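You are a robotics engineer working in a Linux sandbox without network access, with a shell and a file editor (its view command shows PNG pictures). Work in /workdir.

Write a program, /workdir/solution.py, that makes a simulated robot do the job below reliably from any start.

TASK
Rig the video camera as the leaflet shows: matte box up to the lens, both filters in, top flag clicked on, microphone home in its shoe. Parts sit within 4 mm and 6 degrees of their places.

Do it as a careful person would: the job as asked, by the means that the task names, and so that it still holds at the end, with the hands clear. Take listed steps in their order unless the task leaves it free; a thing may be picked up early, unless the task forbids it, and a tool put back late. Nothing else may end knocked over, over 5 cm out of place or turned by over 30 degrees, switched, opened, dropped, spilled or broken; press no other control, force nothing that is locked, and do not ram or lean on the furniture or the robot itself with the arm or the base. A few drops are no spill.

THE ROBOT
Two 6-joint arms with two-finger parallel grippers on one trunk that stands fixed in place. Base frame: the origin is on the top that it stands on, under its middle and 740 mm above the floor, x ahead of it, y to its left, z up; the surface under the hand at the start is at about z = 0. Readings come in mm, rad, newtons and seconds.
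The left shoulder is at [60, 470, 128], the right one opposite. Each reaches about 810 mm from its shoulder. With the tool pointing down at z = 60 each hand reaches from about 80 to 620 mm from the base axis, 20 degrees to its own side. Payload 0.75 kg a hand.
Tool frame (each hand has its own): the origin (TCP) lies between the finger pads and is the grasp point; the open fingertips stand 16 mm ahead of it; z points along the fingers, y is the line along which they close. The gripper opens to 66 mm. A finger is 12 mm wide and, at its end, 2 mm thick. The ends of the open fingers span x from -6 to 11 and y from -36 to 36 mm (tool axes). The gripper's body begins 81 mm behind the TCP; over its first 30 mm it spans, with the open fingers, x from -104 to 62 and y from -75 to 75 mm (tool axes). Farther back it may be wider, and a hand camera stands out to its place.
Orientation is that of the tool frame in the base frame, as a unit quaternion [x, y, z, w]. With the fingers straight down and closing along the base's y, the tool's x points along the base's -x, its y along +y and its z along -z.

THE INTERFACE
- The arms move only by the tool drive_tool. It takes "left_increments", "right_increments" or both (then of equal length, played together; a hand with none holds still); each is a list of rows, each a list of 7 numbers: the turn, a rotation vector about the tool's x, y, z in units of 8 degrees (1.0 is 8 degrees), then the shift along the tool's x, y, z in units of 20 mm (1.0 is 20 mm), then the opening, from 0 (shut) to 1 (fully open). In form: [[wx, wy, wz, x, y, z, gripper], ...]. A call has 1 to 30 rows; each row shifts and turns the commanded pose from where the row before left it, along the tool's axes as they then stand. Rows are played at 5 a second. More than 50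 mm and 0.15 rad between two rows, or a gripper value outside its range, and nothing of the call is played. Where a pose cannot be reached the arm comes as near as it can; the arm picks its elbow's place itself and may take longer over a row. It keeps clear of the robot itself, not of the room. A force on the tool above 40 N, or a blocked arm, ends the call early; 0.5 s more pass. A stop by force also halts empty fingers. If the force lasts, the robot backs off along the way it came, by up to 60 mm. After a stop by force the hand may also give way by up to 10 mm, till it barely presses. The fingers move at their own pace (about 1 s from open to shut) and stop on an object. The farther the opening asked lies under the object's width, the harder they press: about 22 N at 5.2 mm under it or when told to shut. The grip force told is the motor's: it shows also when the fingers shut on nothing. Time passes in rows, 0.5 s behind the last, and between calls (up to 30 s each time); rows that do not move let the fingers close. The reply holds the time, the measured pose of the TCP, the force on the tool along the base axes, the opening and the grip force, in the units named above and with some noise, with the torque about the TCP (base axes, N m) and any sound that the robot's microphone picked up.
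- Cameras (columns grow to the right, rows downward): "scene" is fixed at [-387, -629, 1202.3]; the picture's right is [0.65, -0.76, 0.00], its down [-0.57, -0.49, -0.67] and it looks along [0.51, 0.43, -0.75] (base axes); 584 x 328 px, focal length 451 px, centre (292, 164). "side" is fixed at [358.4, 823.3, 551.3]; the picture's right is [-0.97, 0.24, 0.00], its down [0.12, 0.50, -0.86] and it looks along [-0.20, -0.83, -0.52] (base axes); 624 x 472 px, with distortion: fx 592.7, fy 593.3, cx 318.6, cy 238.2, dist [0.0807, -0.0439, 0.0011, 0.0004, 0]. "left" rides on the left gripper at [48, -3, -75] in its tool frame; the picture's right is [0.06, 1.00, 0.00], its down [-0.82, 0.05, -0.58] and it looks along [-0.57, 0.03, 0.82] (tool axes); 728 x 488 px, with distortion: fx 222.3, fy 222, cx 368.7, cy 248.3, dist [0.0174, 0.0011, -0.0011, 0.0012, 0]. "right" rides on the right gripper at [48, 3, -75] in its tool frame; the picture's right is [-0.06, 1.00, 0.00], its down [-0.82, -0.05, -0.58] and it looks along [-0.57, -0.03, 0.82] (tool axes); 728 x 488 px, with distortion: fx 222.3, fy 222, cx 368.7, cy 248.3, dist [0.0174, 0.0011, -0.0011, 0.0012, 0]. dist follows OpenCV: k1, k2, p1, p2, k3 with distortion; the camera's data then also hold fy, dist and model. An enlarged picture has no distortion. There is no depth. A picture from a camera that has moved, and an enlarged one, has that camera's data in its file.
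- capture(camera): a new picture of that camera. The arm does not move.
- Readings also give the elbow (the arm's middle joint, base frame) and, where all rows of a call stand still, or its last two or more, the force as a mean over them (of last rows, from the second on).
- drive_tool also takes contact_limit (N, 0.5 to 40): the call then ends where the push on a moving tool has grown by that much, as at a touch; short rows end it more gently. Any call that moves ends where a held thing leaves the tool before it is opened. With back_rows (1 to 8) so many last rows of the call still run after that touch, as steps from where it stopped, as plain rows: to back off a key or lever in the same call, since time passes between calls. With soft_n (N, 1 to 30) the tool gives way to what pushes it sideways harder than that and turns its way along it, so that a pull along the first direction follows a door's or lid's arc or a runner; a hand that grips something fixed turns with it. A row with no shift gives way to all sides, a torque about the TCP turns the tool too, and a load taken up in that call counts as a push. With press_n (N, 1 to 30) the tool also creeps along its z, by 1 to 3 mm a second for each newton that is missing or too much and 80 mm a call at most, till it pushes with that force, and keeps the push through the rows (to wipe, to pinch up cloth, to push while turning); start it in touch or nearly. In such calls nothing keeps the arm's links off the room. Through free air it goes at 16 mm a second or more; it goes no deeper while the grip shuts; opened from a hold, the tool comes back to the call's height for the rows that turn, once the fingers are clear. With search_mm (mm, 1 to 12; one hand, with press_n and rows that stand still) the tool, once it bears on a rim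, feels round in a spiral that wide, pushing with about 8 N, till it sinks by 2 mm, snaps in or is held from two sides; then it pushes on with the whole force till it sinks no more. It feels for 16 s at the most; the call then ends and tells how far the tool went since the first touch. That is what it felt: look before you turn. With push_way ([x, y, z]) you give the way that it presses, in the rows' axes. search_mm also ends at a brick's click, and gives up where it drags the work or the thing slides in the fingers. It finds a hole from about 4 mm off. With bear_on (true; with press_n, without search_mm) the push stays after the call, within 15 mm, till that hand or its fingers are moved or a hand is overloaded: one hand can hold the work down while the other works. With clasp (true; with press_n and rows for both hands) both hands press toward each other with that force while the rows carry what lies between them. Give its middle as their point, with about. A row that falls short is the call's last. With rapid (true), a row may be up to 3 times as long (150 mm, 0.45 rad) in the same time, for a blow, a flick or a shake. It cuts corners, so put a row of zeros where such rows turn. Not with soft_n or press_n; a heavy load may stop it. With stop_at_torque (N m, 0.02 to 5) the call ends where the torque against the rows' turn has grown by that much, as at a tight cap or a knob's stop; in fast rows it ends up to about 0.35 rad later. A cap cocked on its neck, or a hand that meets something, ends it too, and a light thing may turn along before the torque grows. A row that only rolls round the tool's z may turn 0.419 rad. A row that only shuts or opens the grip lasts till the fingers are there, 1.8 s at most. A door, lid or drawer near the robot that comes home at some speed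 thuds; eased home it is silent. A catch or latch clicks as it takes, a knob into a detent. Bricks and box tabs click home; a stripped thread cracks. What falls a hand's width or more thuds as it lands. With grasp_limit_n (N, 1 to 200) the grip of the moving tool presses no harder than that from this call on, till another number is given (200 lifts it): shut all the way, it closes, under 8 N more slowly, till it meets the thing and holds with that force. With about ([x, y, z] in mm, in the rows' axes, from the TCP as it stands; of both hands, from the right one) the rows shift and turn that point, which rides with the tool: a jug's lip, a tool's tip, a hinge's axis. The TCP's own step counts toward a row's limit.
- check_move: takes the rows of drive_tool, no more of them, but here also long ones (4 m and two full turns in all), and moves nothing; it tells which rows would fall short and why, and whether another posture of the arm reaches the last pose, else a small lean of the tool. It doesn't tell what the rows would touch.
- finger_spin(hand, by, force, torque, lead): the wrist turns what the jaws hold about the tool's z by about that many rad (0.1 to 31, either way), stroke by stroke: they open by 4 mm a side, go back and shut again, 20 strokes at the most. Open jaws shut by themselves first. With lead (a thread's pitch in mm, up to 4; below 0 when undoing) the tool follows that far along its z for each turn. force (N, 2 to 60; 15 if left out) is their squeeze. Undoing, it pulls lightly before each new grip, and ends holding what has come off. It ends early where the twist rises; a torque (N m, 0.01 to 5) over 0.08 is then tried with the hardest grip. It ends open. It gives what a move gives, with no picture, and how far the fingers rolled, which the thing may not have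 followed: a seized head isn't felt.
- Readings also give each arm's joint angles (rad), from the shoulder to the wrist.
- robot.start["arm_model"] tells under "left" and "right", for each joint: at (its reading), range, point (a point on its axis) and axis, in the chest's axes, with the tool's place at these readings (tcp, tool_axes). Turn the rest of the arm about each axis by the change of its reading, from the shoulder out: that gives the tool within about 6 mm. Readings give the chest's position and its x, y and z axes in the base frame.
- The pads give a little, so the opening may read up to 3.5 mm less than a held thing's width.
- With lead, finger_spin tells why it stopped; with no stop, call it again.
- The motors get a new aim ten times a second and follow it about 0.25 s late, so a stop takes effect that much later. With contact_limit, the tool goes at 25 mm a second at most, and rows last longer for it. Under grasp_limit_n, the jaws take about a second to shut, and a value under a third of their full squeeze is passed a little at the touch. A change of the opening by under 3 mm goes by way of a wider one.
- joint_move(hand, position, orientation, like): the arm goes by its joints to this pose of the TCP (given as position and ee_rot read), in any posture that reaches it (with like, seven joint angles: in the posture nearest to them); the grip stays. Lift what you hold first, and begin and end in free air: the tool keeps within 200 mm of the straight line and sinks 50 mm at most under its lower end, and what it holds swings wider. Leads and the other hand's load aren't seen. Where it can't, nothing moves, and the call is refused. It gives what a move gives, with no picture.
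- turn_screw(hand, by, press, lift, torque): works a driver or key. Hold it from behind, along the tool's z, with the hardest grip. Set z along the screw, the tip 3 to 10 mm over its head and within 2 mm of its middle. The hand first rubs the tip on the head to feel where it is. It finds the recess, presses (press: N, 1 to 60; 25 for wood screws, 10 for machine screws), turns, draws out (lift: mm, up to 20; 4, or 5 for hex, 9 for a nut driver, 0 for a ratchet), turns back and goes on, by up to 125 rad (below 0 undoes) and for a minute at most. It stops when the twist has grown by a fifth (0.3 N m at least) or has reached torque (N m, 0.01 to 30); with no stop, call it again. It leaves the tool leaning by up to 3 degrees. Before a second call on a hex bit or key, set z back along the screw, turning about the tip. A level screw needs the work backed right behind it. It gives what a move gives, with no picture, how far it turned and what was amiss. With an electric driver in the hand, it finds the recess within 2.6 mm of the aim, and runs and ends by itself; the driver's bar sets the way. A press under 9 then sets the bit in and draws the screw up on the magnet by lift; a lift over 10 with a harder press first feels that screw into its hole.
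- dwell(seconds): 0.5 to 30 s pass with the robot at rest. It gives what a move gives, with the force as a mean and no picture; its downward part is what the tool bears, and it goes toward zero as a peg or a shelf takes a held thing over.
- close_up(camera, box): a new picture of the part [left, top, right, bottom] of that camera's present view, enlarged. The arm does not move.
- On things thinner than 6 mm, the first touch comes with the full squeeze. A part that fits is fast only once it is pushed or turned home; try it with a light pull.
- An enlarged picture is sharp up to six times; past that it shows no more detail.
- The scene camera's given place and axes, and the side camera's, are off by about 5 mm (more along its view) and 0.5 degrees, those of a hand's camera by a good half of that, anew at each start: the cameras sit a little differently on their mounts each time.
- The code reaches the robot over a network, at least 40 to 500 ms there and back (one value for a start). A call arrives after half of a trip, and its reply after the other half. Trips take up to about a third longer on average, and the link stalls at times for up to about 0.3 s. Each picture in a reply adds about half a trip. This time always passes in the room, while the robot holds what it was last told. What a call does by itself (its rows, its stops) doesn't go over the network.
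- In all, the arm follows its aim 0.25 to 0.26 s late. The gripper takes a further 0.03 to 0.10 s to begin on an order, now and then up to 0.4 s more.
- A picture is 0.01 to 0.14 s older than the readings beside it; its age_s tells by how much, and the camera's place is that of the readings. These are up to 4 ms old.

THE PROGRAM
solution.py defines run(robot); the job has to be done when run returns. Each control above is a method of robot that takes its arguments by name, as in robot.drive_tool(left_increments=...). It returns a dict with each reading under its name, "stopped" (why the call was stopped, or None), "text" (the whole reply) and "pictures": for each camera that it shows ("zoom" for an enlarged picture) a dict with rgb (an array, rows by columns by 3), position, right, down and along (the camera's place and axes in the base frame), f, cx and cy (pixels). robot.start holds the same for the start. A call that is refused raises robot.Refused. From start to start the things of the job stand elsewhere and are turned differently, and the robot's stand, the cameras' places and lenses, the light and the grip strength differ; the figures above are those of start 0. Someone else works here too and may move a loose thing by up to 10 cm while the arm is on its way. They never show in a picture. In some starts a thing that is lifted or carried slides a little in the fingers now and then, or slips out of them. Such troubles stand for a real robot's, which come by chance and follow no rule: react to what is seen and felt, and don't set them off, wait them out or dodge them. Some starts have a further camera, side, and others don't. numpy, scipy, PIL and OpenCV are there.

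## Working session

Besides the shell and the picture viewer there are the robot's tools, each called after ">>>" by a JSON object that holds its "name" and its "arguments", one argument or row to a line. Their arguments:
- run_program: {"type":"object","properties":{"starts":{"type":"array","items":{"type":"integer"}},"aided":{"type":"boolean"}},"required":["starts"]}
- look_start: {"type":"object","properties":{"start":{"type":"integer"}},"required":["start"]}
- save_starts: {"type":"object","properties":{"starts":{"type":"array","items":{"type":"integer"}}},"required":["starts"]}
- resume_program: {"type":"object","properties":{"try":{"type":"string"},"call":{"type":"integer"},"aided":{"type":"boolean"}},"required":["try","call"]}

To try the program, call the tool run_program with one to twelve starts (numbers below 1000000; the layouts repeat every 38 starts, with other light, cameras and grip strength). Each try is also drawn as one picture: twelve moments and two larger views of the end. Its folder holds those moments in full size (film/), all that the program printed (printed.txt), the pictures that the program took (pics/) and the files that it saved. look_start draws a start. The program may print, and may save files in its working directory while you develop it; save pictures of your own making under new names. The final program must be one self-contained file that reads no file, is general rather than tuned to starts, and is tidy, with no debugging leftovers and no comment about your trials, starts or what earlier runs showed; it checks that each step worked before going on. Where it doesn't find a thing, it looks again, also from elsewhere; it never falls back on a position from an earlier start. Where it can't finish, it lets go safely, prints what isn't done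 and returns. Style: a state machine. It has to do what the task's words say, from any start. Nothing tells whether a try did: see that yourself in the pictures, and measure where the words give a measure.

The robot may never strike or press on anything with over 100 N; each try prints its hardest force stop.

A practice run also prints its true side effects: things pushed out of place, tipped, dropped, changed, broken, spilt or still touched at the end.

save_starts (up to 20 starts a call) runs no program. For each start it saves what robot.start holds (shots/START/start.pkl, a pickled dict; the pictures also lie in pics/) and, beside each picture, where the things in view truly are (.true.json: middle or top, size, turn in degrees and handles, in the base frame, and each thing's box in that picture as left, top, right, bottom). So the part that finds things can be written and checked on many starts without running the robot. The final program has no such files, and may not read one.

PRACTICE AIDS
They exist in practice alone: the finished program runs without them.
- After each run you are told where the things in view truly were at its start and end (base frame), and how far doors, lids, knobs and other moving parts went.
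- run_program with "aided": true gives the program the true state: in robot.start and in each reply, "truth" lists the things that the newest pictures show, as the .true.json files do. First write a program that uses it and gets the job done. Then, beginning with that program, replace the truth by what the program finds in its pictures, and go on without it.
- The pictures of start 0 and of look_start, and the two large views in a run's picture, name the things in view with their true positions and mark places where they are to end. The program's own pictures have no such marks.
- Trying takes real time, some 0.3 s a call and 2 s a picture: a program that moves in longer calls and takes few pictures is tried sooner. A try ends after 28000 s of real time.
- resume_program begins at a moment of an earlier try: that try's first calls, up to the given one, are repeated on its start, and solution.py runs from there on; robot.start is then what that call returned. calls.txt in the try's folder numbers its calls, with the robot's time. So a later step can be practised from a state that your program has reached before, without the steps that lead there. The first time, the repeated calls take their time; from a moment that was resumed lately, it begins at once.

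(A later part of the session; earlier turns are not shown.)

>>> {"name": "run_program", "arguments": {
  "starts": [2,30,7,9,10,11]
}}

```text
start 2: the program ran to its end; ended at 639 s after 333 calls; force stops 0; side effects: none; picture: runs/017_start2/film.png
truly, at the start (base frame, mm): matte box middle [232.0, -311.0, 75.0], turned 30.0 degrees; red filter middle [272.0, 165.0, 61.0], turned -92.0 degrees; blue filter middle [274.0, 213.0, 61.0], turned -92.0 degrees; orange microphone middle [49.0, 246.0, 22.0], turned 4.0 degrees; top flag middle [286.0, -511.0, 8.0], turned 142.0 degrees; video camera middle [218.0, -80.0, 88.0], turned -90.0 degrees; leaflet middle [481.0, -229.0, 133.0], turned -89.0 degrees; filter stand middle [273.0, 189.0, 15.0], turned -92.0 degrees
truly, at the end (base frame, mm): matte box middle [218.0, -168.0, 97.0], turned -90.0 degrees; red filter middle [218.0, -149.0, 136.0], turned -90.0 degrees; blue filter middle [218.0, -162.0, 136.0], turned -90.0 degrees; orange microphone middle [218.0, -16.0, 190.0], turned -90.0 degrees; top flag middle [218.0, -212.0, 172.0], turned -90.0 degrees; leaflet middle [481.0, -229.0, 133.0], turned -89.0 degrees; filter stand middle [273.0, 187.0, 15.0], turned -92.0 degrees; video camera middle [218.0, -80.0, 88.0], turned -90.0 degrees
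The video camera is rigged.
box b0 0.3; red b0 0.5; blue b0 0.6; flag b0 -1.2; mic b0 -0.8; blue b0 1.4

start 30: the program ran to its end; ended at 3633 s after 2103 calls; force stops 0; side effects: none; picture: runs/017_start30/film.png
truly, at the start (base frame, mm): matte box middle [336.0, -70.0, 75.0], turned -32.0 degrees; red filter middle [392.0, 138.0, 61.0], turned -111.0 degrees; blue filter middle [409.0, 183.0, 61.0], turned -111.0 degrees; orange microphone middle [193.0, 181.0, 22.0], turned 45.0 degrees; top flag middle [263.0, -352.0, 8.0], turned -132.0 degrees; video camera middle [218.0, -30.0, 88.0], turned -90.0 degrees; filter stand middle [400.0, 161.0, 15.0], turned -111.0 degrees; leaflet middle [504.0, -217.0, 133.0], turned -89.0 degrees
truly, at the end (base frame, mm): matte box middle [228.0, -88.0, 97.0], turned -89.0 degrees; red filter middle [228.0, -68.0, 136.0], turned -89.0 degrees; blue filter middle [228.0, -81.0, 136.0], turned -89.0 degrees; orange microphone middle [225.0, 64.0, 190.0], turned -89.0 degrees; top flag middle [230.0, -132.0, 172.0], turned -87.0 degrees; leaflet middle [504.0, -217.0, 133.0], turned -89.0 degrees; filter stand middle [398.0, 160.0, 15.0], turned -112.0 degrees; video camera middle [226.0, 0.0, 88.0], turned -89.0 degrees
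insert: out of reach
insert: the blue filter does not go in
insert: the blue filter does not go in
insert: the blue filter does not go in
insert: the blue filter does not go in
insert: the blue filter does not go in
The video camera is rigged.
box b0 0.0; red b0 -1.7; blue b7 -0.5; flag b1 4.3; flag b0 1.5; mic b3 2.1; flag b0 -0.4

start 7: the program ran to its end; ended at 513 s after 306 calls; force stops 0; side effects: none; picture: runs/017_start7/film.png
truly, at the start (base frame, mm): matte box middle [80.0, -204.0, 75.0], turned 94.0 degrees; red filter middle [485.0, 213.0, 61.0], turned -72.0 degrees; blue filter middle [470.0, 259.0, 61.0], turned -72.0 degrees; orange microphone middle [254.0, 349.0, 22.0], turned 158.0 degrees; top flag middle [270.0, -274.0, 8.0], turned 28.0 degrees; video camera middle [318.0, 70.0, 88.0], turned -90.0 degrees; filter stand middle [478.0, 236.0, 15.0], turned -72.0 degrees
truly, at the end (base frame, mm): matte box middle [318.0, -18.0, 97.0], turned -90.0 degrees; red filter middle [318.0, 2.0, 136.0], turned -90.0 degrees; blue filter middle [318.0, -11.0, 136.0], turned -89.0 degrees; orange microphone middle [318.0, 134.0, 190.0], turned -90.0 degrees; top flag middle [318.0, -61.0, 172.0], turned -90.0 degrees; video camera middle [318.0, 70.0, 88.0], turned -90.0 degrees; filter stand middle [477.0, 236.0, 15.0], turned -72.0 degrees
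The video camera is rigged.
box b1 -0.2; red b0 0.1; blue b0 -0.6; RELOC; flag b0 1.0; mic b0 1.1

start 9: the program ran to its end; ended at 645 s after 396 calls; force stops 0; side effects: none; picture: runs/017_start9/film.png
truly, at the start (base frame, mm): matte box middle [358.0, -106.0, 75.0], turned 94.0 degrees; red filter middle [418.0, 301.0, 61.0], turned -84.0 degrees; blue filter middle [413.0, 349.0, 61.0], turned -84.0 degrees; orange microphone middle [197.0, 266.0, 22.0], turned -160.0 degrees; top flag middle [268.0, -393.0, 8.0], turned 42.0 degrees; video camera middle [318.0, 70.0, 88.0], turned -90.0 degrees; filter stand middle [415.0, 325.0, 15.0], turned -84.0 degrees
truly, at the end (base frame, mm): matte box middle [321.0, -17.0, 97.0], turned -89.0 degrees; red filter middle [320.0, 2.0, 136.0], turned -89.0 degrees; blue filter middle [321.0, -10.0, 136.0], turned -89.0 degrees; orange microphone middle [319.0, 135.0, 190.0], turned -89.0 degrees; top flag middle [322.0, -61.0, 172.0], turned -89.0 degrees; filter stand middle [413.0, 325.0, 15.0], turned -83.0 degrees; video camera middle [320.0, 70.0, 88.0], turned -89.0 degrees
The video camera is rigged.
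box b1 -0.0; red b0 -0.0; blue b0 -0.1; RELOC; flag b0 1.2; mic b0 1.5; flag b0 -0.9; blue b0 0.9

start 10: the program ran to its end; ended at 542 s after 311 calls; force stops 0; side effects: none; picture: runs/017_start10/film.png
truly, at the start (base frame, mm): matte box middle [227.0, -352.0, 75.0], turned 13.0 degrees; red filter middle [397.0, 148.0, 61.0], turned -54.0 degrees; blue filter middle [369.0, 187.0, 61.0], turned -54.0 degrees; orange microphone middle [270.0, 287.0, 22.0], turned -177.0 degrees; top flag middle [19.0, -290.0, 8.0], turned -147.0 degrees; video camera middle [268.0, -80.0, 88.0], turned -90.0 degrees; filter stand middle [383.0, 167.0, 15.0], turned -54.0 degrees; leaflet middle [530.0, -322.0, 133.0], turned -87.0 degrees
truly, at the end (base frame, mm): matte box middle [237.0, -234.0, 97.0], turned -98.0 degrees; red filter middle [397.0, 148.0, 61.0], turned -54.0 degrees; blue filter middle [369.0, 187.0, 61.0], turned -54.0 degrees; orange microphone middle [270.0, 287.0, 22.0], turned -177.0 degrees; top flag middle [19.0, -290.0, 8.0], turned -147.0 degrees; leaflet middle [530.0, -322.0, 133.0], turned -87.0 degrees; video camera middle [252.0, -124.0, 88.0], turned -98.0 degrees; filter stand middle [383.0, 167.0, 15.0], turned -54.0 degrees
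insert: the matte box does not go in
carry: the right arm was stopped on its way (stopped in row 6 (right hand): the held thing left the tool; the commanded pose is now the measured one)
approach: no free way for the right arm
approach: no free way for the right arm
approach: no free way for the right arm
approach: no free way for the right arm
approach: no free way for the right arm
approach: no free way for the right arm
approach: no free way for the right arm
Not in place: matte box, red filter, blue filter, top flag, microphone
RELOC

start 11: the program ran to its end; ended at 1331 s after 676 calls; force stops 0; side effects: none; picture: runs/017_start11/film.png
truly, at the start (base frame, mm): matte box middle [233.0, -127.0, 75.0], turned -147.0 degrees; red filter middle [405.0, 234.0, 61.0], turned -66.0 degrees; blue filter middle [386.0, 278.0, 61.0], turned -66.0 degrees; orange microphone middle [111.0, 239.0, 22.0], turned -63.0 degrees; top flag middle [190.0, -335.0, 8.0], turned 120.0 degrees; video camera middle [218.0, 70.0, 88.0], turned -90.0 degrees; filter stand middle [395.0, 256.0, 15.0], turned -66.0 degrees; leaflet middle [495.0, -86.0, 133.0], turned -94.0 degrees
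truly, at the end (base frame, mm): matte box middle [218.0, -18.0, 97.0], turned -90.0 degrees; red filter middle [218.0, 2.0, 136.0], turned -90.0 degrees; blue filter middle [218.0, -11.0, 136.0], turned -90.0 degrees; orange microphone middle [218.0, 133.0, 190.0], turned -90.0 degrees; top flag middle [218.0, -61.0, 172.0], turned -91.0 degrees; filter stand middle [394.0, 259.0, 15.0], turned -65.0 degrees; video camera middle [218.0, 70.0, 88.0], turned -90.0 degrees; leaflet middle [495.0, -86.0, 133.0], turned -94.0 degrees
lift: stopped in row 20 (right hand): the held thing left the tool; the commanded pose is now the measured one
carry: the right arm was stopped on its way (stopped in row 11 (right hand): the held thing left the tool; the commanded pose is now the measured one)
insert: stopped in row 9 (left hand): the held thing left the tool; the commanded pose is now the measured one
lift: stopped in row 12 (left hand): the held thing left the tool; the commanded pose is now the measured one
The video camera is rigged.
box b3 1.1; red b8 0.4; blue b0 0.1; flag b1 1.2; mic b0 1.2; blue b0 0.9
```

```bash
cd /workdir && grep -E "STATE|SETBACK|err|EXAM|REPLY" runs/017_start10/log.txt | grep -v "STATE insert" | cut -c1-200 | head -100
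```

```text
[0 0s] STATE survey None
[6 9s] EXAM scene leaflet [ 530. -310.  132.] 1 0.99,0.75,0.63:? 0.76,0.78,0.63:? 0.35,0.72,0.71:? 0.23,0.69,0.86:?
[7 9s] EXAM scene rig [263. -74.  89.] 1 0.75,0.85,0.81:? 0.41,0.76,0.71:? 0.29,0.80,0.85:? 0.29,0.80,0.96:?
[8 9s] EXAM scene red [394. 157.  61.] 1 0.93,0.72,0.66:? 0.81,0.68,0.27:? 0.67,0.72,0.47:? 0.65,0.67,0.65:?
[9 9s] EXAM scene box [ 225. -385.   75.] 1 0.93,0.73,0.30:? 0.39,0.71,0.48:? 0.31,0.71,0.69:? 0.28,0.59,0.76:?
[10 9s] EXAM scene box [  18. -324.   75.] 1 0.37,0.69,0.33:? 0.25,0.63,0.31:? 0.21,0.80,0.45:? 0.18,0.86,0.54:?
[11 9s] EXAM scene mic [265. 292.  22.] 1 0.87,0.93,1.00:? 0.87,0.93,1.00:? 0.83,0.93,1.00:? 0.41,0.62,1.00:?
[12 9s] EXAM scene flag [  17. -287.    8.] 1 0.55,1.00,0.98:? 0.43,0.86,0.50:? 0.34,0.87,0.47:? 0.22,0.84,1.00:?
[13 9s] EXAM scene flag [ 227. -337.    8.] 1 0.57,0.82,0.40:? 0.50,0.74,0.36:? 0.46,0.70,0.53:? 0.33,0.81,0.38:?
[15 9s] EXAM side box [ -12. -545.   75.] 1 0.26,0.66,0.59:? 0.24,0.74,0.68:? 0.24,0.64,0.68:? 0.24,0.67,0.83:?
[16 9s] EXAM side box [ -10. -623.   75.] 1 0.32,0.78,0.59:? 0.31,0.67,0.54:? 0.23,0.70,0.78:? 0.22,0.73,0.70:?
[17 9s] EXAM side flag [  14. -277.    8.] 1 0.91,1.00,1.00:? 0.91,1.00,1.00:? 0.38,0.88,1.00:? 0.23,0.84,1.00:?
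[20 24s] EXAM left box [368. 557.  75.] 1 0.21,0.63,0.90:? 0.18,0.68,0.74:? 0.17,0.60,1.00:? 0.07,0.62,0.92:?
[23 27s] EXAM right box [ 231. -360.   75.] 1 0.74,0.89,1.00:? 0.56,0.96,1.00:? 0.28,0.49,1.00:? 0.20,0.89,1.00:?
[27 27s] STATE choose None
[27 27s] STATE approach box
[33 42s] STATE grasp box
[35 44s] STATE lift box right gap 55.50 (0.1 0.1 0.6 | -0.1 -0.1 -0.2)
[37 49s] STATE carry box right gap 55.50 (0.1 0.1 0.6 | -0.1 -0.1 -0.2)
[42 60s] STATE observe box right gap 55.50 (0.0 0.1 0.7 | -0.1 -0.1 -0.2)
[45 68s]  err d-17.0 (82.9 -0.0 0.4 | -0.1 0.4 0.1) grip (0.1 0.0 0.1 | -0.2 0.0 -0.3) b0
[48 72s]  err d-6.8 (72.7 -0.4 -1.5 | -0.1 -0.1 0.1) grip (0.2 0.0 0.1 | -0.3 -0.1 -0.3) b0
[57 89s]  err d1.6 (64.4 0.2 -0.3 | -0.0 0.3 -0.0) grip (0.2 0.0 -0.0 | -0.2 -0.0 -0.3) b0
[61 97s]  err d3.5 (62.4 0.4 -0.2 | 0.1 0.3 -0.0) grip (0.2 0.0 0.0 | -0.2 -0.1 -0.3) b0
[65 105s]  err d4.6 (61.4 0.1 -0.2 | 0.0 0.2 -0.0) grip (0.2 0.0 0.0 | -0.2 -0.1 -0.2) b0
[69 114s]  err d5.5 (60.5 0.1 -0.2 | 0.0 0.1 -0.0) grip (0.2 0.0 -0.1 | -0.2 -0.1 -0.3) b0
[72 116s]  err d4.1 (61.8 0.6 -0.3 | 0.0 0.2 0.1) grip (0.2 0.0 -0.1 | -0.2 -0.1 -0.3) b1
[79 129s]  err d6.0 (60.0 0.2 0.3 | -0.1 0.4 0.0) grip (0.1 0.1 0.1 | -0.1 -0.0 -0.3) b1
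[84 139s]  err d7.8 (58.1 0.1 0.3 | 0.0 0.4 0.1) grip (0.1 0.1 0.1 | -0.1 -0.1 -0.2) b1
[87 143s]  err d15.5 (50.4 0.5 0.1 | -0.2 0.0 0.3) grip (0.1 0.1 0.1 | -0.0 -0.0 -0.2) b1
[90 147s]  err d29.2 (36.8 0.5 0.2 | -0.2 0.0 0.3) grip (0.1 -0.0 0.1 | -0.1 0.0 -0.2) b1
[93 152s]  err d42.8 (23.1 0.5 0.1 | -0.3 -0.1 0.1) grip (0.1 0.0 0.1 | -0.1 0.1 -0.3) b1
[96 156s]  err d54.6 (11.4 0.3 -0.1 | -0.1 -0.5 0.1) grip (0.2 -0.0 0.0 | 0.2 -0.2 -0.3) b1
[99 159s]  err d61.8 (4.1 0.4 0.2 | -0.2 0.2 0.0) grip (0.2 -0.0 0.1 | 0.3 -0.1 -0.3) b1
[102 162s]  err d62.3 (3.7 0.4 0.3 | -0.2 0.2 -0.0) grip (0.2 0.0 0.0 | 0.3 -0.0 -0.3) b1
[105 164s]  err d60.0 (6.0 -0.2 0.2 | 0.1 0.4 0.2) grip (0.2 0.0 -0.1 | 0.3 -0.1 -0.3) b2
[110 175s]  err d61.0 (5.0 0.4 0.5 | 0.2 0.4 0.2) grip (0.3 0.0 -0.1 | 0.3 -0.3 -0.2) b2
[113 177s]  err d59.6 (6.4 0.4 0.4 | -0.2 0.4 0.1) grip (0.3 0.0 -0.1 | 0.3 -0.2 -0.2) b3
[118 189s]  err d60.7 (5.2 0.2 0.4 | -0.1 0.4 0.1) grip (0.3 0.1 -0.1 | 0.4 -0.3 -0.3) b3
[121 192s]  err d61.3 (4.6 0.0 0.2 | -0.6 -0.1 0.3) grip (0.3 0.0 -0.1 | 0.4 -0.1 -0.3) b3
[124 194s]  err d59.6 (6.3 -0.2 0.3 | -0.1 0.4 0.4) grip (0.3 0.0 -0.2 | 0.4 -0.3 -0.2) b4
[131 210s]  err d59.0 (7.0 -0.1 0.5 | 0.1 0.4 0.4) grip (0.3 0.1 -0.1 | 0.5 -0.5 -0.2) b4
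[134 213s]  err d61.6 (4.4 0.1 0.3 | -0.4 0.0 0.4) grip (0.3 0.0 -0.2 | 0.5 -0.2 -0.2) b4
[137 215s]  err d60.5 (5.4 -0.3 0.2 | -0.3 0.2 0.6) grip (0.3 0.0 -0.1 | 0.5 -0.2 -0.2) b5
[144 230s]  err d59.8 (6.1 0.1 0.5 | -0.1 0.4 0.4) grip (0.3 0.0 -0.2 | 0.5 -0.4 -0.2) b5
[147 233s]  err d62.1 (3.8 0.3 0.4 | -0.2 0.2 0.4) grip (0.3 0.0 -0.2 | 0.5 -0.4 -0.2) b5
[150 235s]  err d58.4 (7.6 -0.3 0.3 | -0.1 -0.1 0.3) grip (0.3 0.1 -0.1 | 0.6 -0.4 -0.2) b6
[157 250s]  err d58.2 (7.8 -0.0 0.5 | 0.2 0.2 0.4) grip (0.4 0.1 -0.2 | 0.6 -1.0 -0.2) b6
[160 253s]  err d54.7 (11.3 -0.1 0.3 | -0.1 0.3 0.1) grip (0.4 0.1 -0.2 | 0.5 -0.9 -0.2) b7
[167 267s]  err d55.1 (10.8 -0.3 0.5 | 0.1 0.5 0.3) grip (0.4 0.1 -0.3 | 0.6 -1.1 -0.2) b7
[170 271s]  err d60.5 (5.5 -0.1 0.3 | -0.2 -0.3 0.4) grip (0.5 0.1 -0.3 | 0.7 -1.2 -0.2) b7
[173 274s]  err d61.7 (4.2 0.1 0.2 | -0.2 -0.2 0.4) grip (0.5 0.1 -0.3 | 0.6 -1.2 -0.2) b7
[176 276s]  err d56.9 (9.0 0.1 0.4 | -0.2 -0.2 0.3) grip (0.4 0.1 -0.3 | 0.6 -1.1 -0.2) b8
[183 290s]  err d57.2 (8.8 -0.5 0.5 | -0.1 0.0 0.0) grip (0.5 0.2 -0.5 | 0.7 -1.4 -0.3) b8
[186 293s]  err d52.1 (13.9 -0.6 0.5 | -0.1 -0.2 0.1) grip (0.5 0.2 -0.6 | 0.7 -1.3 -0.2) b9
[193 308s]  err d52.2 (13.7 -0.8 0.5 | -0.1 0.3 0.1) grip (0.5 0.2 -0.5 | 0.7 -1.3 -0.2) b9
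[196 310s]  err d48.1 (17.9 -0.6 0.0 | -0.2 0.1 0.3) grip (0.5 0.2 -0.6 | 0.6 -1.3 -0.2) b10
[203 325s]  err d47.8 (18.1 -0.5 0.6 | -0.1 0.5 0.1) grip (0.5 0.2 -0.6 | 0.7 -1.2 -0.2) b10
[206 329s]  err d60.0 (6.0 -0.6 0.4 | -0.1 -0.1 0.1) grip (0.6 0.1 -0.6 | 0.7 -1.3 -0.2) b10
[209 332s]  err d60.7 (5.2 -0.4 0.6 | -0.1 -0.1 0.1) grip (0.6 0.1 -0.7 | 0.7 -1.3 -0.2) b10
[212 335s]  err d55.3 (10.6 -0.4 0.5 | -0.2 -0.2 0.2) grip (0.5 0.1 -0.6 | 0.7 -1.3 -0.2) b11
[219 349s]  err d55.0 (11.0 -0.8 0.5 | -0.2 0.1 0.2) grip (0.6 0.1 -0.7 | 0.7 -1.3 -0.3) b11
[222 352s]  err d51.3 (14.7 -1.0 0.2 | 0.1 0.1 0.3) grip (0.6 0.2 -0.8 | 0.7 -1.3 -0.2) b12
[229 366s]  err d51.7 (14.3 -0.9 0.4 | -0.0 0.5 0.2) grip (0.6 0.2 -0.8 | 0.8 -1.3 -0.2) b12
[232 369s]  err d49.4 (16.6 0.1 0.2 | 0.2 0.4 0.3) grip (0.6 0.2 -0.6 | 0.7 -2.0 -0.1) b13
[239 384s]  err d48.0 (18.0 -1.1 0.5 | -0.4 0.4 0.3) grip (0.6 0.3 -0.8 | 0.7 -1.4 -0.1) b13
[242 386s]  err d47.0 (19.0 -0.8 0.5 | -0.1 0.7 0.3) grip (0.5 0.3 -0.8 | 0.8 -1.3 -0.2) b14
[249 402s]  err d47.2 (18.7 -1.0 0.4 | 0.0 0.4 0.2) grip (0.5 0.3 -0.9 | 0.9 -1.4 -0.2) b14
[252 404s]  err d47.2 (18.8 -0.7 0.4 | 0.0 0.7 0.1) grip (0.5 0.3 -0.9 | 0.9 -1.3 -0.3) b15
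[254 408s] SETBACK the matte box does not go in
[254 408s] STATE recover box right gap 55.40 (0.5 0.3 -0.9 | 0.9 -1.3 -0.3)
[260 430s] STATE carry box right gap 55.60 (0.5 0.3 -0.9 | 0.9 -1.3 -0.3)
[263 438s] REPLY stopped in row 6 (right hand): the held thing left the tool; the commanded pose is now the measured one ['stopped in row 6 (right hand): the held thing left the tool; the commanded po
[263 438s] SETBACK the right arm was stopped on its way (stopped in row 6 (right hand): the held thing left the tool; the commanded pose is now the measured one)
[263 438s] STATE recover box right gap 0.00 (0.5 0.3 -0.8 | 0.9 -1.3 -0.3)
[267 444s] EXAM right box [ 238. -230.   46.] 9 0.82,0.94,0.97:? 0.76,0.79,1.00:? 0.76,0.79,1.00:? 0.67,0.89,0.97:?
[267 444s] STATE survey box
[273 456s] STATE choose box
[273 456s] STATE approach box
[273 456s] SETBACK no free way for the right arm
[273 456s] STATE recover box
[273 456s] STATE survey box
[277 456s] STATE choose box
[277 456s] STATE approach box
[277 456s] SETBACK no free way for the right arm
[277 456s] STATE recover box
[277 456s] STATE survey box
[281 456s] STATE choose box
[281 456s] STATE approach box
[281 456s] SETBACK no free way for the right arm
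[281 456s] STATE recover box
[281 456s] STATE survey box
[285 456s] STATE choose box
[285 456s] STATE approach box
[285 456s] SETBACK no free way for the right arm
[285 456s] STATE recover box
[285 456s] STATE survey box
[289 456s] STATE choose box
[289 456s] STATE approach box
[289 456s] SETBACK no free way for the right arm
```

View /workdir/runs/017_start10/film.png

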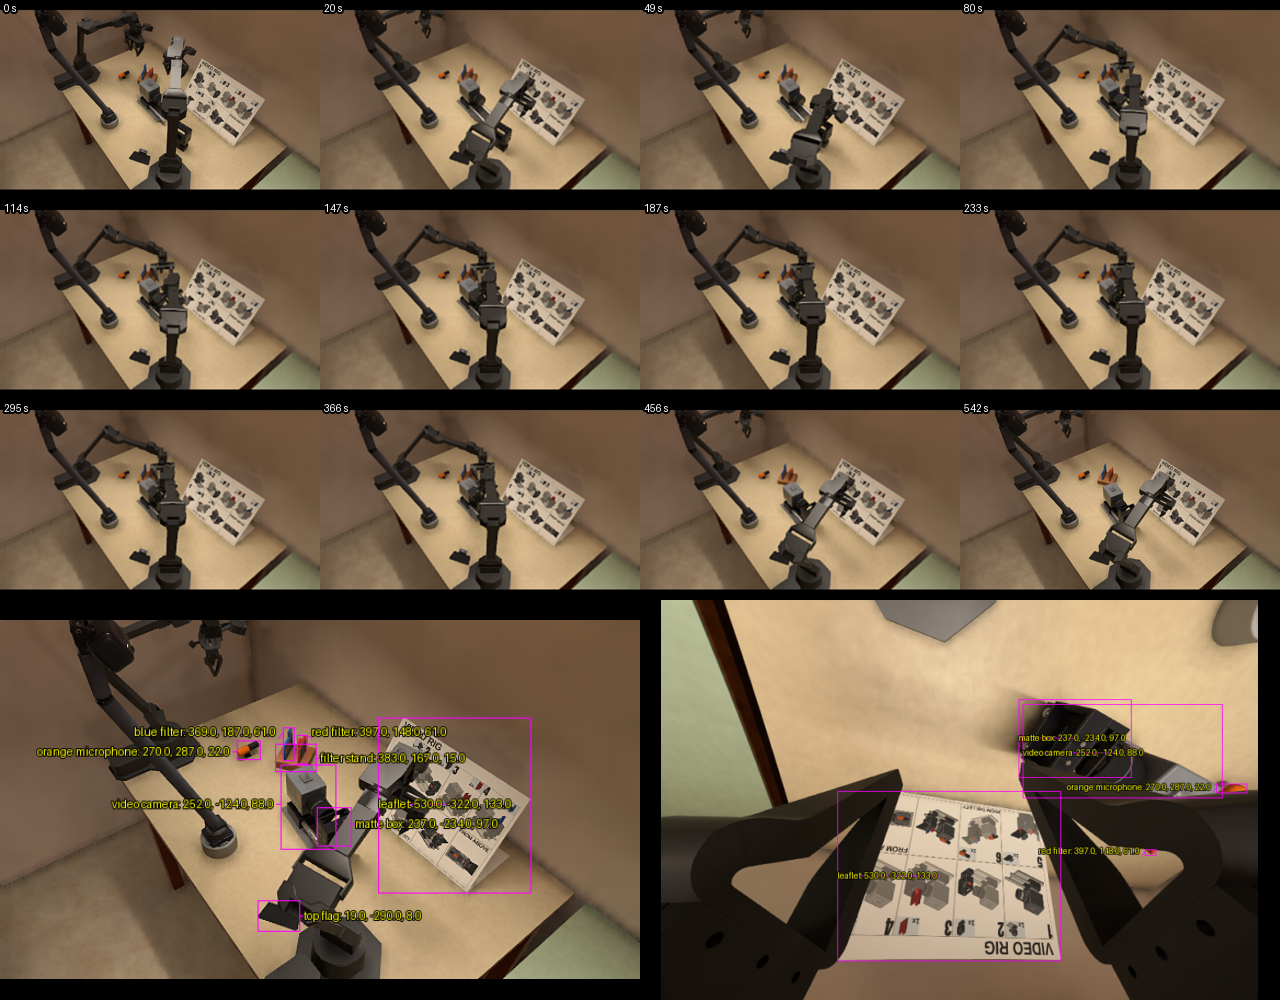

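```bash
cd /workdir && sed -n '/^\[93 /,/^\[165 /p' runs/017_start10/log.txt | cut -c1-170 | grep -v STATE | head -120; cat tools/jl.py
```

```text
[93 152s]   fit left rig q0.77 n520 s0 (-0.2 0.0 0.0 | 0.0 -0.0 -0.0) 
[93 152s]   fit left box q0.76 n482 s1 (0.7 0.0 -0.2 | 0.1 0.2 -0.0) 
[93 152s]  err d42.8 (23.1 0.5 0.1 | -0.3 -0.1 0.1) grip (0.1 0.0 0.1 | -0.1 0.1 -0.3) b1
[95 156s]   fit right box q0.72 n597 s0 (0.4 0.3 0.2 | 0.2 -0.4 0.0) 
[95 156s]   fit right rig q0.78 n370 s1 (-0.4 -0.1 -0.4 | 0.0 0.2 0.0) 
[96 156s]   fit left rig q0.80 n531 s0 (-0.2 -0.2 -0.1 | 0.0 -0.0 -0.0) 
[96 156s]   fit left box q0.80 n452 s1 (0.4 0.1 -0.2 | -0.0 0.2 -0.0) 
[96 156s]  err d54.6 (11.4 0.3 -0.1 | -0.1 -0.5 0.1) grip (0.2 -0.0 0.0 | 0.2 -0.2 -0.3) b1
[98 159s]   fit right box q0.72 n598 s0 (0.1 -0.1 0.2 | -0.1 -0.2 0.0) 
[98 159s]   fit right rig q0.78 n366 s1 (0.1 0.0 -0.8 | -0.0 0.1 0.0) 
[99 159s]   fit left rig q0.77 n530 s0 (-0.2 -0.1 0.1 | -0.0 -0.0 -0.1) 
[99 159s]   fit left box q0.79 n428 s1 (0.6 0.1 0.0 | 0.1 0.2 0.1) 
[99 159s]  err d61.8 (4.1 0.4 0.2 | -0.2 0.2 0.0) grip (0.2 -0.0 0.1 | 0.3 -0.1 -0.3) b1
[101 162s]   fit right box q0.73 n599 s0 (0.1 -0.2 0.1 | -0.2 -0.1 0.0) 
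[101 162s]   fit right rig q0.77 n363 s1 (-0.1 0.1 -0.4 | 0.0 0.1 0.1) 
[102 162s]   fit left rig q0.79 n534 s0 (-0.2 0.0 -0.0 | 0.0 0.0 -0.1) 
[102 162s]   fit left box q0.82 n429 s2 (0.7 0.2 -0.2 | 0.2 0.1 0.1) 
[102 162s]  err d62.3 (3.7 0.4 0.3 | -0.2 0.2 -0.0) grip (0.2 0.0 0.0 | 0.3 -0.0 -0.3) b1
[104 164s]   fit right box q0.73 n599 s0 (-0.1 0.0 0.2 | -0.0 0.0 0.0) 
[104 164s]   fit right rig q0.79 n360 s1 (-0.3 0.1 -0.4 | -0.1 0.2 -0.1) 
[105 164s]   fit left rig q0.78 n531 s0 (0.0 -0.0 0.1 | 0.0 -0.1 0.0) 
[105 164s]   fit left box q0.79 n427 s2 (0.7 -0.2 -0.4 | 0.1 0.1 -0.1) 
[105 164s]  err d60.0 (6.0 -0.2 0.2 | 0.1 0.4 0.2) grip (0.2 0.0 -0.1 | 0.3 -0.1 -0.3) b2
[105 164s]  trim (0.3 -0.2 0.2 | 0.1 0.4 0.2)
[109 175s]   fit right box q0.72 n597 s0 (0.0 0.3 0.4 | 0.2 -0.0 0.0) 
[109 175s]   fit right rig q0.79 n371 s0 (0.0 -0.1 -0.4 | 0.0 0.1 0.0) 
[110 175s]   fit left rig q0.77 n528 s0 (-0.1 -0.1 0.1 | -0.0 -0.1 0.0) 
[110 175s]   fit left box q0.77 n436 s1 (0.5 -0.0 -0.3 | 0.1 0.2 -0.0) 
[110 175s]  err d61.0 (5.0 0.4 0.5 | 0.2 0.4 0.2) grip (0.3 0.0 -0.1 | 0.3 -0.3 -0.2) b2
[112 177s]   fit right box q0.72 n597 s0 (-0.0 -0.0 0.4 | -0.1 -0.0 0.0) 
[112 177s]   fit right rig q0.76 n375 s1 (-0.2 0.2 -0.4 | 0.0 0.0 0.0) 
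[113 177s]   fit left rig q0.79 n531 s0 (-0.1 -0.1 0.1 | 0.0 -0.1 -0.1) 
[113 177s]   fit left box q0.79 n446 s1 (0.7 0.1 -0.2 | 0.0 0.2 0.1) 
[113 177s]  err d59.6 (6.4 0.4 0.4 | -0.2 0.4 0.1) grip (0.3 0.0 -0.1 | 0.3 -0.2 -0.2) b3
[113 177s]  trim (-0.6 0.4 0.4 | -0.2 0.4 0.1)
[117 189s]   fit right box q0.73 n597 s0 (0.0 0.1 0.3 | 0.0 -0.1 -0.0) 
[117 189s]   fit right rig q0.79 n372 s1 (0.1 0.2 -0.6 | 0.0 0.1 0.0) 
[118 189s]   fit left rig q0.79 n528 s0 (-0.2 -0.1 0.0 | 0.0 -0.0 -0.1) 
[118 189s]   fit left box q0.81 n435 s1 (0.5 0.1 -0.2 | 0.1 -0.0 -0.0) 
[118 189s]  err d60.7 (5.2 0.2 0.4 | -0.1 0.4 0.1) grip (0.3 0.1 -0.1 | 0.4 -0.3 -0.3) b3
[120 192s]   fit right box q0.74 n597 s0 (0.1 -0.1 0.3 | -0.2 -0.0 0.0) 
[120 192s]   fit right rig q0.76 n371 s1 (-0.2 0.2 -0.3 | -0.0 0.1 0.0) 
[121 192s]   fit left rig q0.77 n531 s0 (-0.1 -0.1 0.0 | -0.0 0.0 -0.0) 
[121 192s]   fit left box q0.81 n416 s1 (0.5 -0.0 -0.3 | 0.0 0.0 -0.1) 
[121 192s]  err d61.3 (4.6 0.0 0.2 | -0.6 -0.1 0.3) grip (0.3 0.0 -0.1 | 0.4 -0.1 -0.3) b3
[123 194s]   fit right box q0.74 n597 s0 (-0.1 0.1 0.4 | 0.1 0.0 0.0) 
[123 194s]   fit right rig q0.76 n378 s0 (-0.0 -0.2 -0.4 | 0.1 0.0 0.0) 
[124 194s]   fit left rig q0.79 n530 s0 (-0.2 0.1 0.1 | 0.0 -0.0 -0.0) 
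[124 194s]   fit left box q0.79 n432 s1 (0.6 0.2 -0.4 | 0.1 0.2 0.1) 
[124 194s]  err d59.6 (6.3 -0.2 0.3 | -0.1 0.4 0.4) grip (0.3 0.0 -0.2 | 0.4 -0.3 -0.2) b4
[126 198s]  trim (-0.3 0.8 0.5 | -0.1 0.4 0.4) (0.3 0.5 0.5 | -0.2 0.1 0.6) (2.0 1.1 0.4 | -0.2 0.0 0.5)
[130 210s]   fit right box q0.72 n598 s0 (0.0 0.3 0.4 | 0.2 -0.1 0.0) 
[130 210s]   fit right rig q0.76 n381 s2 (0.2 0.5 -0.8 | 0.1 0.0 0.0) 
[131 210s]   fit left rig q0.79 n530 s0 (-0.2 -0.1 0.0 | 0.0 -0.0 -0.1) 
[131 210s]   fit left box q0.80 n434 s1 (0.6 0.1 0.0 | 0.2 -0.1 -0.0) 
[131 210s]  err d59.0 (7.0 -0.1 0.5 | 0.1 0.4 0.4) grip (0.3 0.1 -0.1 | 0.5 -0.5 -0.2) b4
[133 213s]   fit right box q0.74 n597 s0 (0.1 -0.4 0.3 | -0.4 -0.1 0.0) 
[133 213s]   fit right rig q0.77 n370 s0 (-0.1 -0.1 -0.2 | -0.1 0.1 0.0) 
[134 213s]   fit left rig q0.78 n531 s0 (-0.2 -0.0 0.0 | -0.0 0.0 -0.1) 
[134 213s]   fit left box q0.81 n427 s2 (0.6 0.1 -0.5 | 0.2 0.2 -0.0) 
[134 213s]  err d61.6 (4.4 0.1 0.3 | -0.4 0.0 0.4) grip (0.3 0.0 -0.2 | 0.5 -0.2 -0.2) b4
[136 215s]   fit right box q0.73 n597 s0 (-0.0 -0.0 0.4 | -0.1 0.0 0.0) 
[136 215s]   fit right rig q0.77 n376 s1 (-0.1 -0.0 -0.6 | 0.0 0.1 0.0) 
[137 215s]   fit left rig q0.76 n535 s0 (-0.0 -0.0 0.1 | -0.0 -0.1 0.1) 
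[137 215s]   fit left box q0.80 n423 s1 (0.6 0.3 -0.0 | 0.2 0.1 -0.0) 
[137 215s]  err d60.5 (5.4 -0.3 0.2 | -0.3 0.2 0.6) grip (0.3 0.0 -0.1 | 0.5 -0.2 -0.2) b5
[139 219s]  trim (-0.9 -1.1 0.8 | -0.3 0.2 0.6) (-1.0 -1.2 1.2 | -0.4 0.1 0.7) (1.6 -1.1 1.0 | -0.6 -0.1 0.5)
[143 230s]   fit right box q0.73 n597 s0 (0.1 0.1 0.3 | 0.1 -0.1 0.0) 
[143 230s]   fit right rig q0.76 n378 s0 (-0.1 0.2 -0.2 | 0.0 0.0 -0.1) 
[144 230s]   fit left rig q0.79 n530 s0 (-0.1 -0.1 -0.1 | 0.0 -0.0 -0.1) 
[144 230s]   fit left box q0.80 n438 s1 (0.6 0.1 -0.4 | 0.1 0.2 0.0) 
[144 230s]  err d59.8 (6.1 0.1 0.5 | -0.1 0.4 0.4) grip (0.3 0.0 -0.2 | 0.5 -0.4 -0.2) b5
[146 233s]   fit right box q0.74 n597 s0 (0.1 -0.0 0.4 | -0.1 -0.1 0.0) 
[146 233s]   fit right rig q0.78 n370 s0 (0.1 0.1 -0.2 | 0.0 0.1 0.0) 
[147 233s]   fit left rig q0.78 n534 s0 (-0.1 -0.0 0.0 | -0.0 -0.0 -0.1) 
[147 233s]   fit left box q0.79 n428 s2 (0.8 -0.1 -0.4 | 0.2 0.2 0.1) 
[147 233s]  err d62.1 (3.8 0.3 0.4 | -0.2 0.2 0.4) grip (0.3 0.0 -0.2 | 0.5 -0.4 -0.2) b5
[149 235s]   fit right box q0.75 n599 s0 (-0.0 0.1 0.4 | -0.0 -0.0 -0.0) 
[149 235s]   fit right rig q0.77 n376 s1 (-0.0 -0.1 -0.5 | 0.1 0.1 0.0) 
[150 235s]   fit left rig q0.80 n533 s0 (-0.2 0.0 0.1 | -0.0 -0.1 -0.0) 
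[150 235s]   fit left box q0.80 n435 s1 (0.6 0.2 -0.1 | 0.1 0.0 -0.0) 
[150 235s]  err d58.4 (7.6 -0.3 0.3 | -0.1 -0.1 0.3) grip (0.3 0.1 -0.1 | 0.6 -0.4 -0.2) b6
[152 239s]  trim (1.7 -0.0 -0.7 | -0.1 -0.1 0.3) (1.5 0.5 -0.4 | -0.3 -0.0 0.4) (2.9 0.3 -0.4 | -0.4 -0.2 0.4)
[156 250s]   fit right box q0.75 n600 s0 (0.0 0.8 0.4 | 0.6 -0.1 0.1) 
[156 250s]   fit right rig q0.78 n381 s0 (-0.1 0.3 -0.3 | 0.1 0.1 0.0) 
[157 250s]   fit left rig q0.78 n528 s0 (-0.1 -0.0 0.1 | 0.0 -0.0 -0.0) 
[157 250s]   fit left box q0.80 n435 s1 (0.5 -0.2 -0.5 | -0.1 0.1 -0.0) 
[157 250s]  err d58.2 (7.8 -0.0 0.5 | 0.2 0.2 0.4) grip (0.4 0.1 -0.2 | 0.6 -1.0 -0.2) b6
[159 253s]   fit right box q0.73 n600 s0 (0.0 0.1 0.5 | 0.0 -0.0 0.0) 
[159 253s]   fit right rig q0.77 n380 s1 (-0.2 0.1 -0.5 | 0.0 0.0 -0.0) 
[160 253s]   fit left rig q0.79 n529 s0 (-0.1 -0.0 0.0 | 0.0 -0.0 -0.0) 
[160 253s]   fit left box q0.79 n451 s2 (0.6 -0.0 -0.3 | -0.0 0.3 0.0) 
[160 253s]  err d54.7 (11.3 -0.1 0.3 | -0.1 0.3 0.1) grip (0.4 0.1 -0.2 | 0.5 -0.9 -0.2) b7
[162 257s]  trim (1.5 0.4 1.2 | -0.1 0.3 0.1) (2.4 0.4 1.0 | -0.1 0.0 0.1) (3.1 0.0 1.1 | -0.2 -0.1 0.3)
[166 267s]   fit right box q0.74 n600 s0 (0.1 0.2 0.3 | 0.2 -0.1 -0.0) 
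[166 267s]   fit right rig q0.77 n378 s1 (-0.3 0.1 -0.5 | -0.0 0.1 0.0) 
[167 267s]   fit left rig q0.78 n529 s0 (-0.1 -0.1 0.1 | 0.0 -0.1 -0.0) 
[167 267s]   fit left box q0.78 n451 s1 (0.3 0.1 -0.3 | 0.1 0.2 -0.0) 
[167 267s]  err d55.1 (10.8 -0.3 0.5 | 0.1 0.5 0.3) grip (0.4 0.1 -0.3 | 0.6 -1.1 -0.2) b7
[169 271s]   fit right box q0.72 n600 s0 (0.1 0.1 0.4 | 0.1 -0.1 0.0) 
[169 271s]   fit right rig q0.77 n378 s1 (-0.0 0.1 -0.6 | -0.0 0.1 0.0) 
[170 271s]   fit left rig q0.78 n530 s0 (-0.1 -0.0 0.0 | 0.0 -0.0 -0.0) 
[170 271s]   fit left box q0.80 n424 s1 (0.5 -0.0 -0.2 | -0.0 0.1 -0.1) 
[170 271s]  err d60.5 (5.5 -0.1 0.3 | -0.2 -0.3 0.4) grip (0.5 0.1 -0.3 | 0.7 -1.2 -0.2) b7
[172 274s]   fit right box q0.72 n600 s0 (0.1 0.0 0.3 | -0.0 -0.1 0.0) 
[172 274s]   fit right rig q0.77 n374 s1 (-0.1 0.2 -0.5 | -0.1 0.1 -0.0) 
[173 274s]   fit left rig q0.78 n532 s0 (-0.2 -0.1 0.0 | 0.0 0.0 -0.1) 
[173 274s]   fit left box q0.79 n426 s2 (0.7 -0.1 -0.3 | 0.1 0.3 -0.0) 
[173 274s]  err d61.7 (4.2 0.1 0.2 | -0.2 -0.2 0.4) grip (0.5 0.1 -0.3 | 0.6 -1.2 -0.2) b7
[175 276s]   fit right box q0.74 n600 s0 (-0.0 0.1 0.4 | -0.0 -0.0 0.0) 
[175 276s]   fit right rig q0.77 n388 s1 (-0.1 -0.1 -0.4 | -0.0 0.1 0.0) 
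[176 276s]   fit left rig q0.79 n530 s0 (-0.1 -0.1 0.0 | 0.0 -0.1 -0.0) 
[176 276s]   fit left box q0.79 n452 s1 (0.5 0.1 -0.4 | 0.0 0.2 0.0) 
[176 276s]  err d56.9 (9.0 0.1 0.4 | -0.2 -0.2 0.3) grip (0.4 0.1 -0.3 | 0.6 -1.1 -0.2) b8
[178 280s]  trim (2.8 -0.8 0.1 | -0.2 -0.2 0.3) (2.6 -0.7 -0.0 | -0.2 -0.3 0.2) (2.6 -0.7 -0.0 | -0.2 -0.3 0.2)
[182 290s]   fit right box q0.74 n600 s0 (0.0 0.2 0.2 | 0.1 -0.1 -0.1) 
[182 290s]   fit right rig q0.78 n390 s1 (-0.2 0.3 -0.5 | -0.0 0.1 -0.0) 
[183 290s]   fit left rig q0.77 n531 s0 (-0.1 -0.2 0.0 | 0.0 -0.1 -0.0) 
[183 290s]   fit left box q0.79 n441 s3 (0.7 0.4 -0.3 | 0.4 0.0 0.0) 
[183 290s]  err d57.2 (8.8 -0.5 0.5 | -0.1 0.0 0.0) grip (0.5 0.2 -0.5 | 0.7 -1.4 -0.3) b8
import sys;sys.path.insert(0,'/workdir/tools')
from dev import *
from types import SimpleNamespace as NS
def load(d,h):
    S,calls,fits=pickle.load(open(glob.glob('/workdir/runs/'+d)[0]+'/log.pkl','rb'))[:3]
    arm=Arm(NS(start=S),h);aim=arm.reading;M=inv(arm.reading)@campose(S['pictures'][h]);out=[]
    for i,(n,k,r) in enumerate(calls):
        if n=='joint_move' and k['hand']==h: aim=pose(Rotation.from_quat(k['orientation']).as_matrix(),k['position']);arm.take(r)
        if n=='drive_tool' and h+'_increments' in k:
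            q0=arm.q;A=[]
            for row in k[h+'_increments']:
                aim=aim@nudge(np.r_[np.array(row[3:6])*20,np.array(row[:3])*8*DEG]);A.append(arm.inverse(aim))
            arm.take(r);out.append(NS(i=i+1,q0=q0,A=np.array(A),q=arm.q,qr=arm.q,t=r['t'],k=k,r=r))
            if r['stopped']: aim=arm.reading
        elif k.get('camera')==h and out:
            arm.note(campose(list(r['pictures'].values())[0])@inv(M));out[-1].q=arm.q
    return arm,out
if __name__=='__main__':
    arm,out=load(sys.argv[1],sys.argv[2]);f=lambda v:''.join(f'{x*1e3:5.0f}' for x in v)
    for m in out:
        if int(sys.argv[3])<=m.i<=int(sys.argv[4]): print(f'{m.i:3d} n{len(m.A):2d} mv',f(m.q-m.q0),'|aim',f(m.A[-2]-arm.aim_for(m.q)) if len(m.A)>1 else '','|rest',f(m.A[-1]-arm.aim_for(m.q)))
    print(m.q)
```

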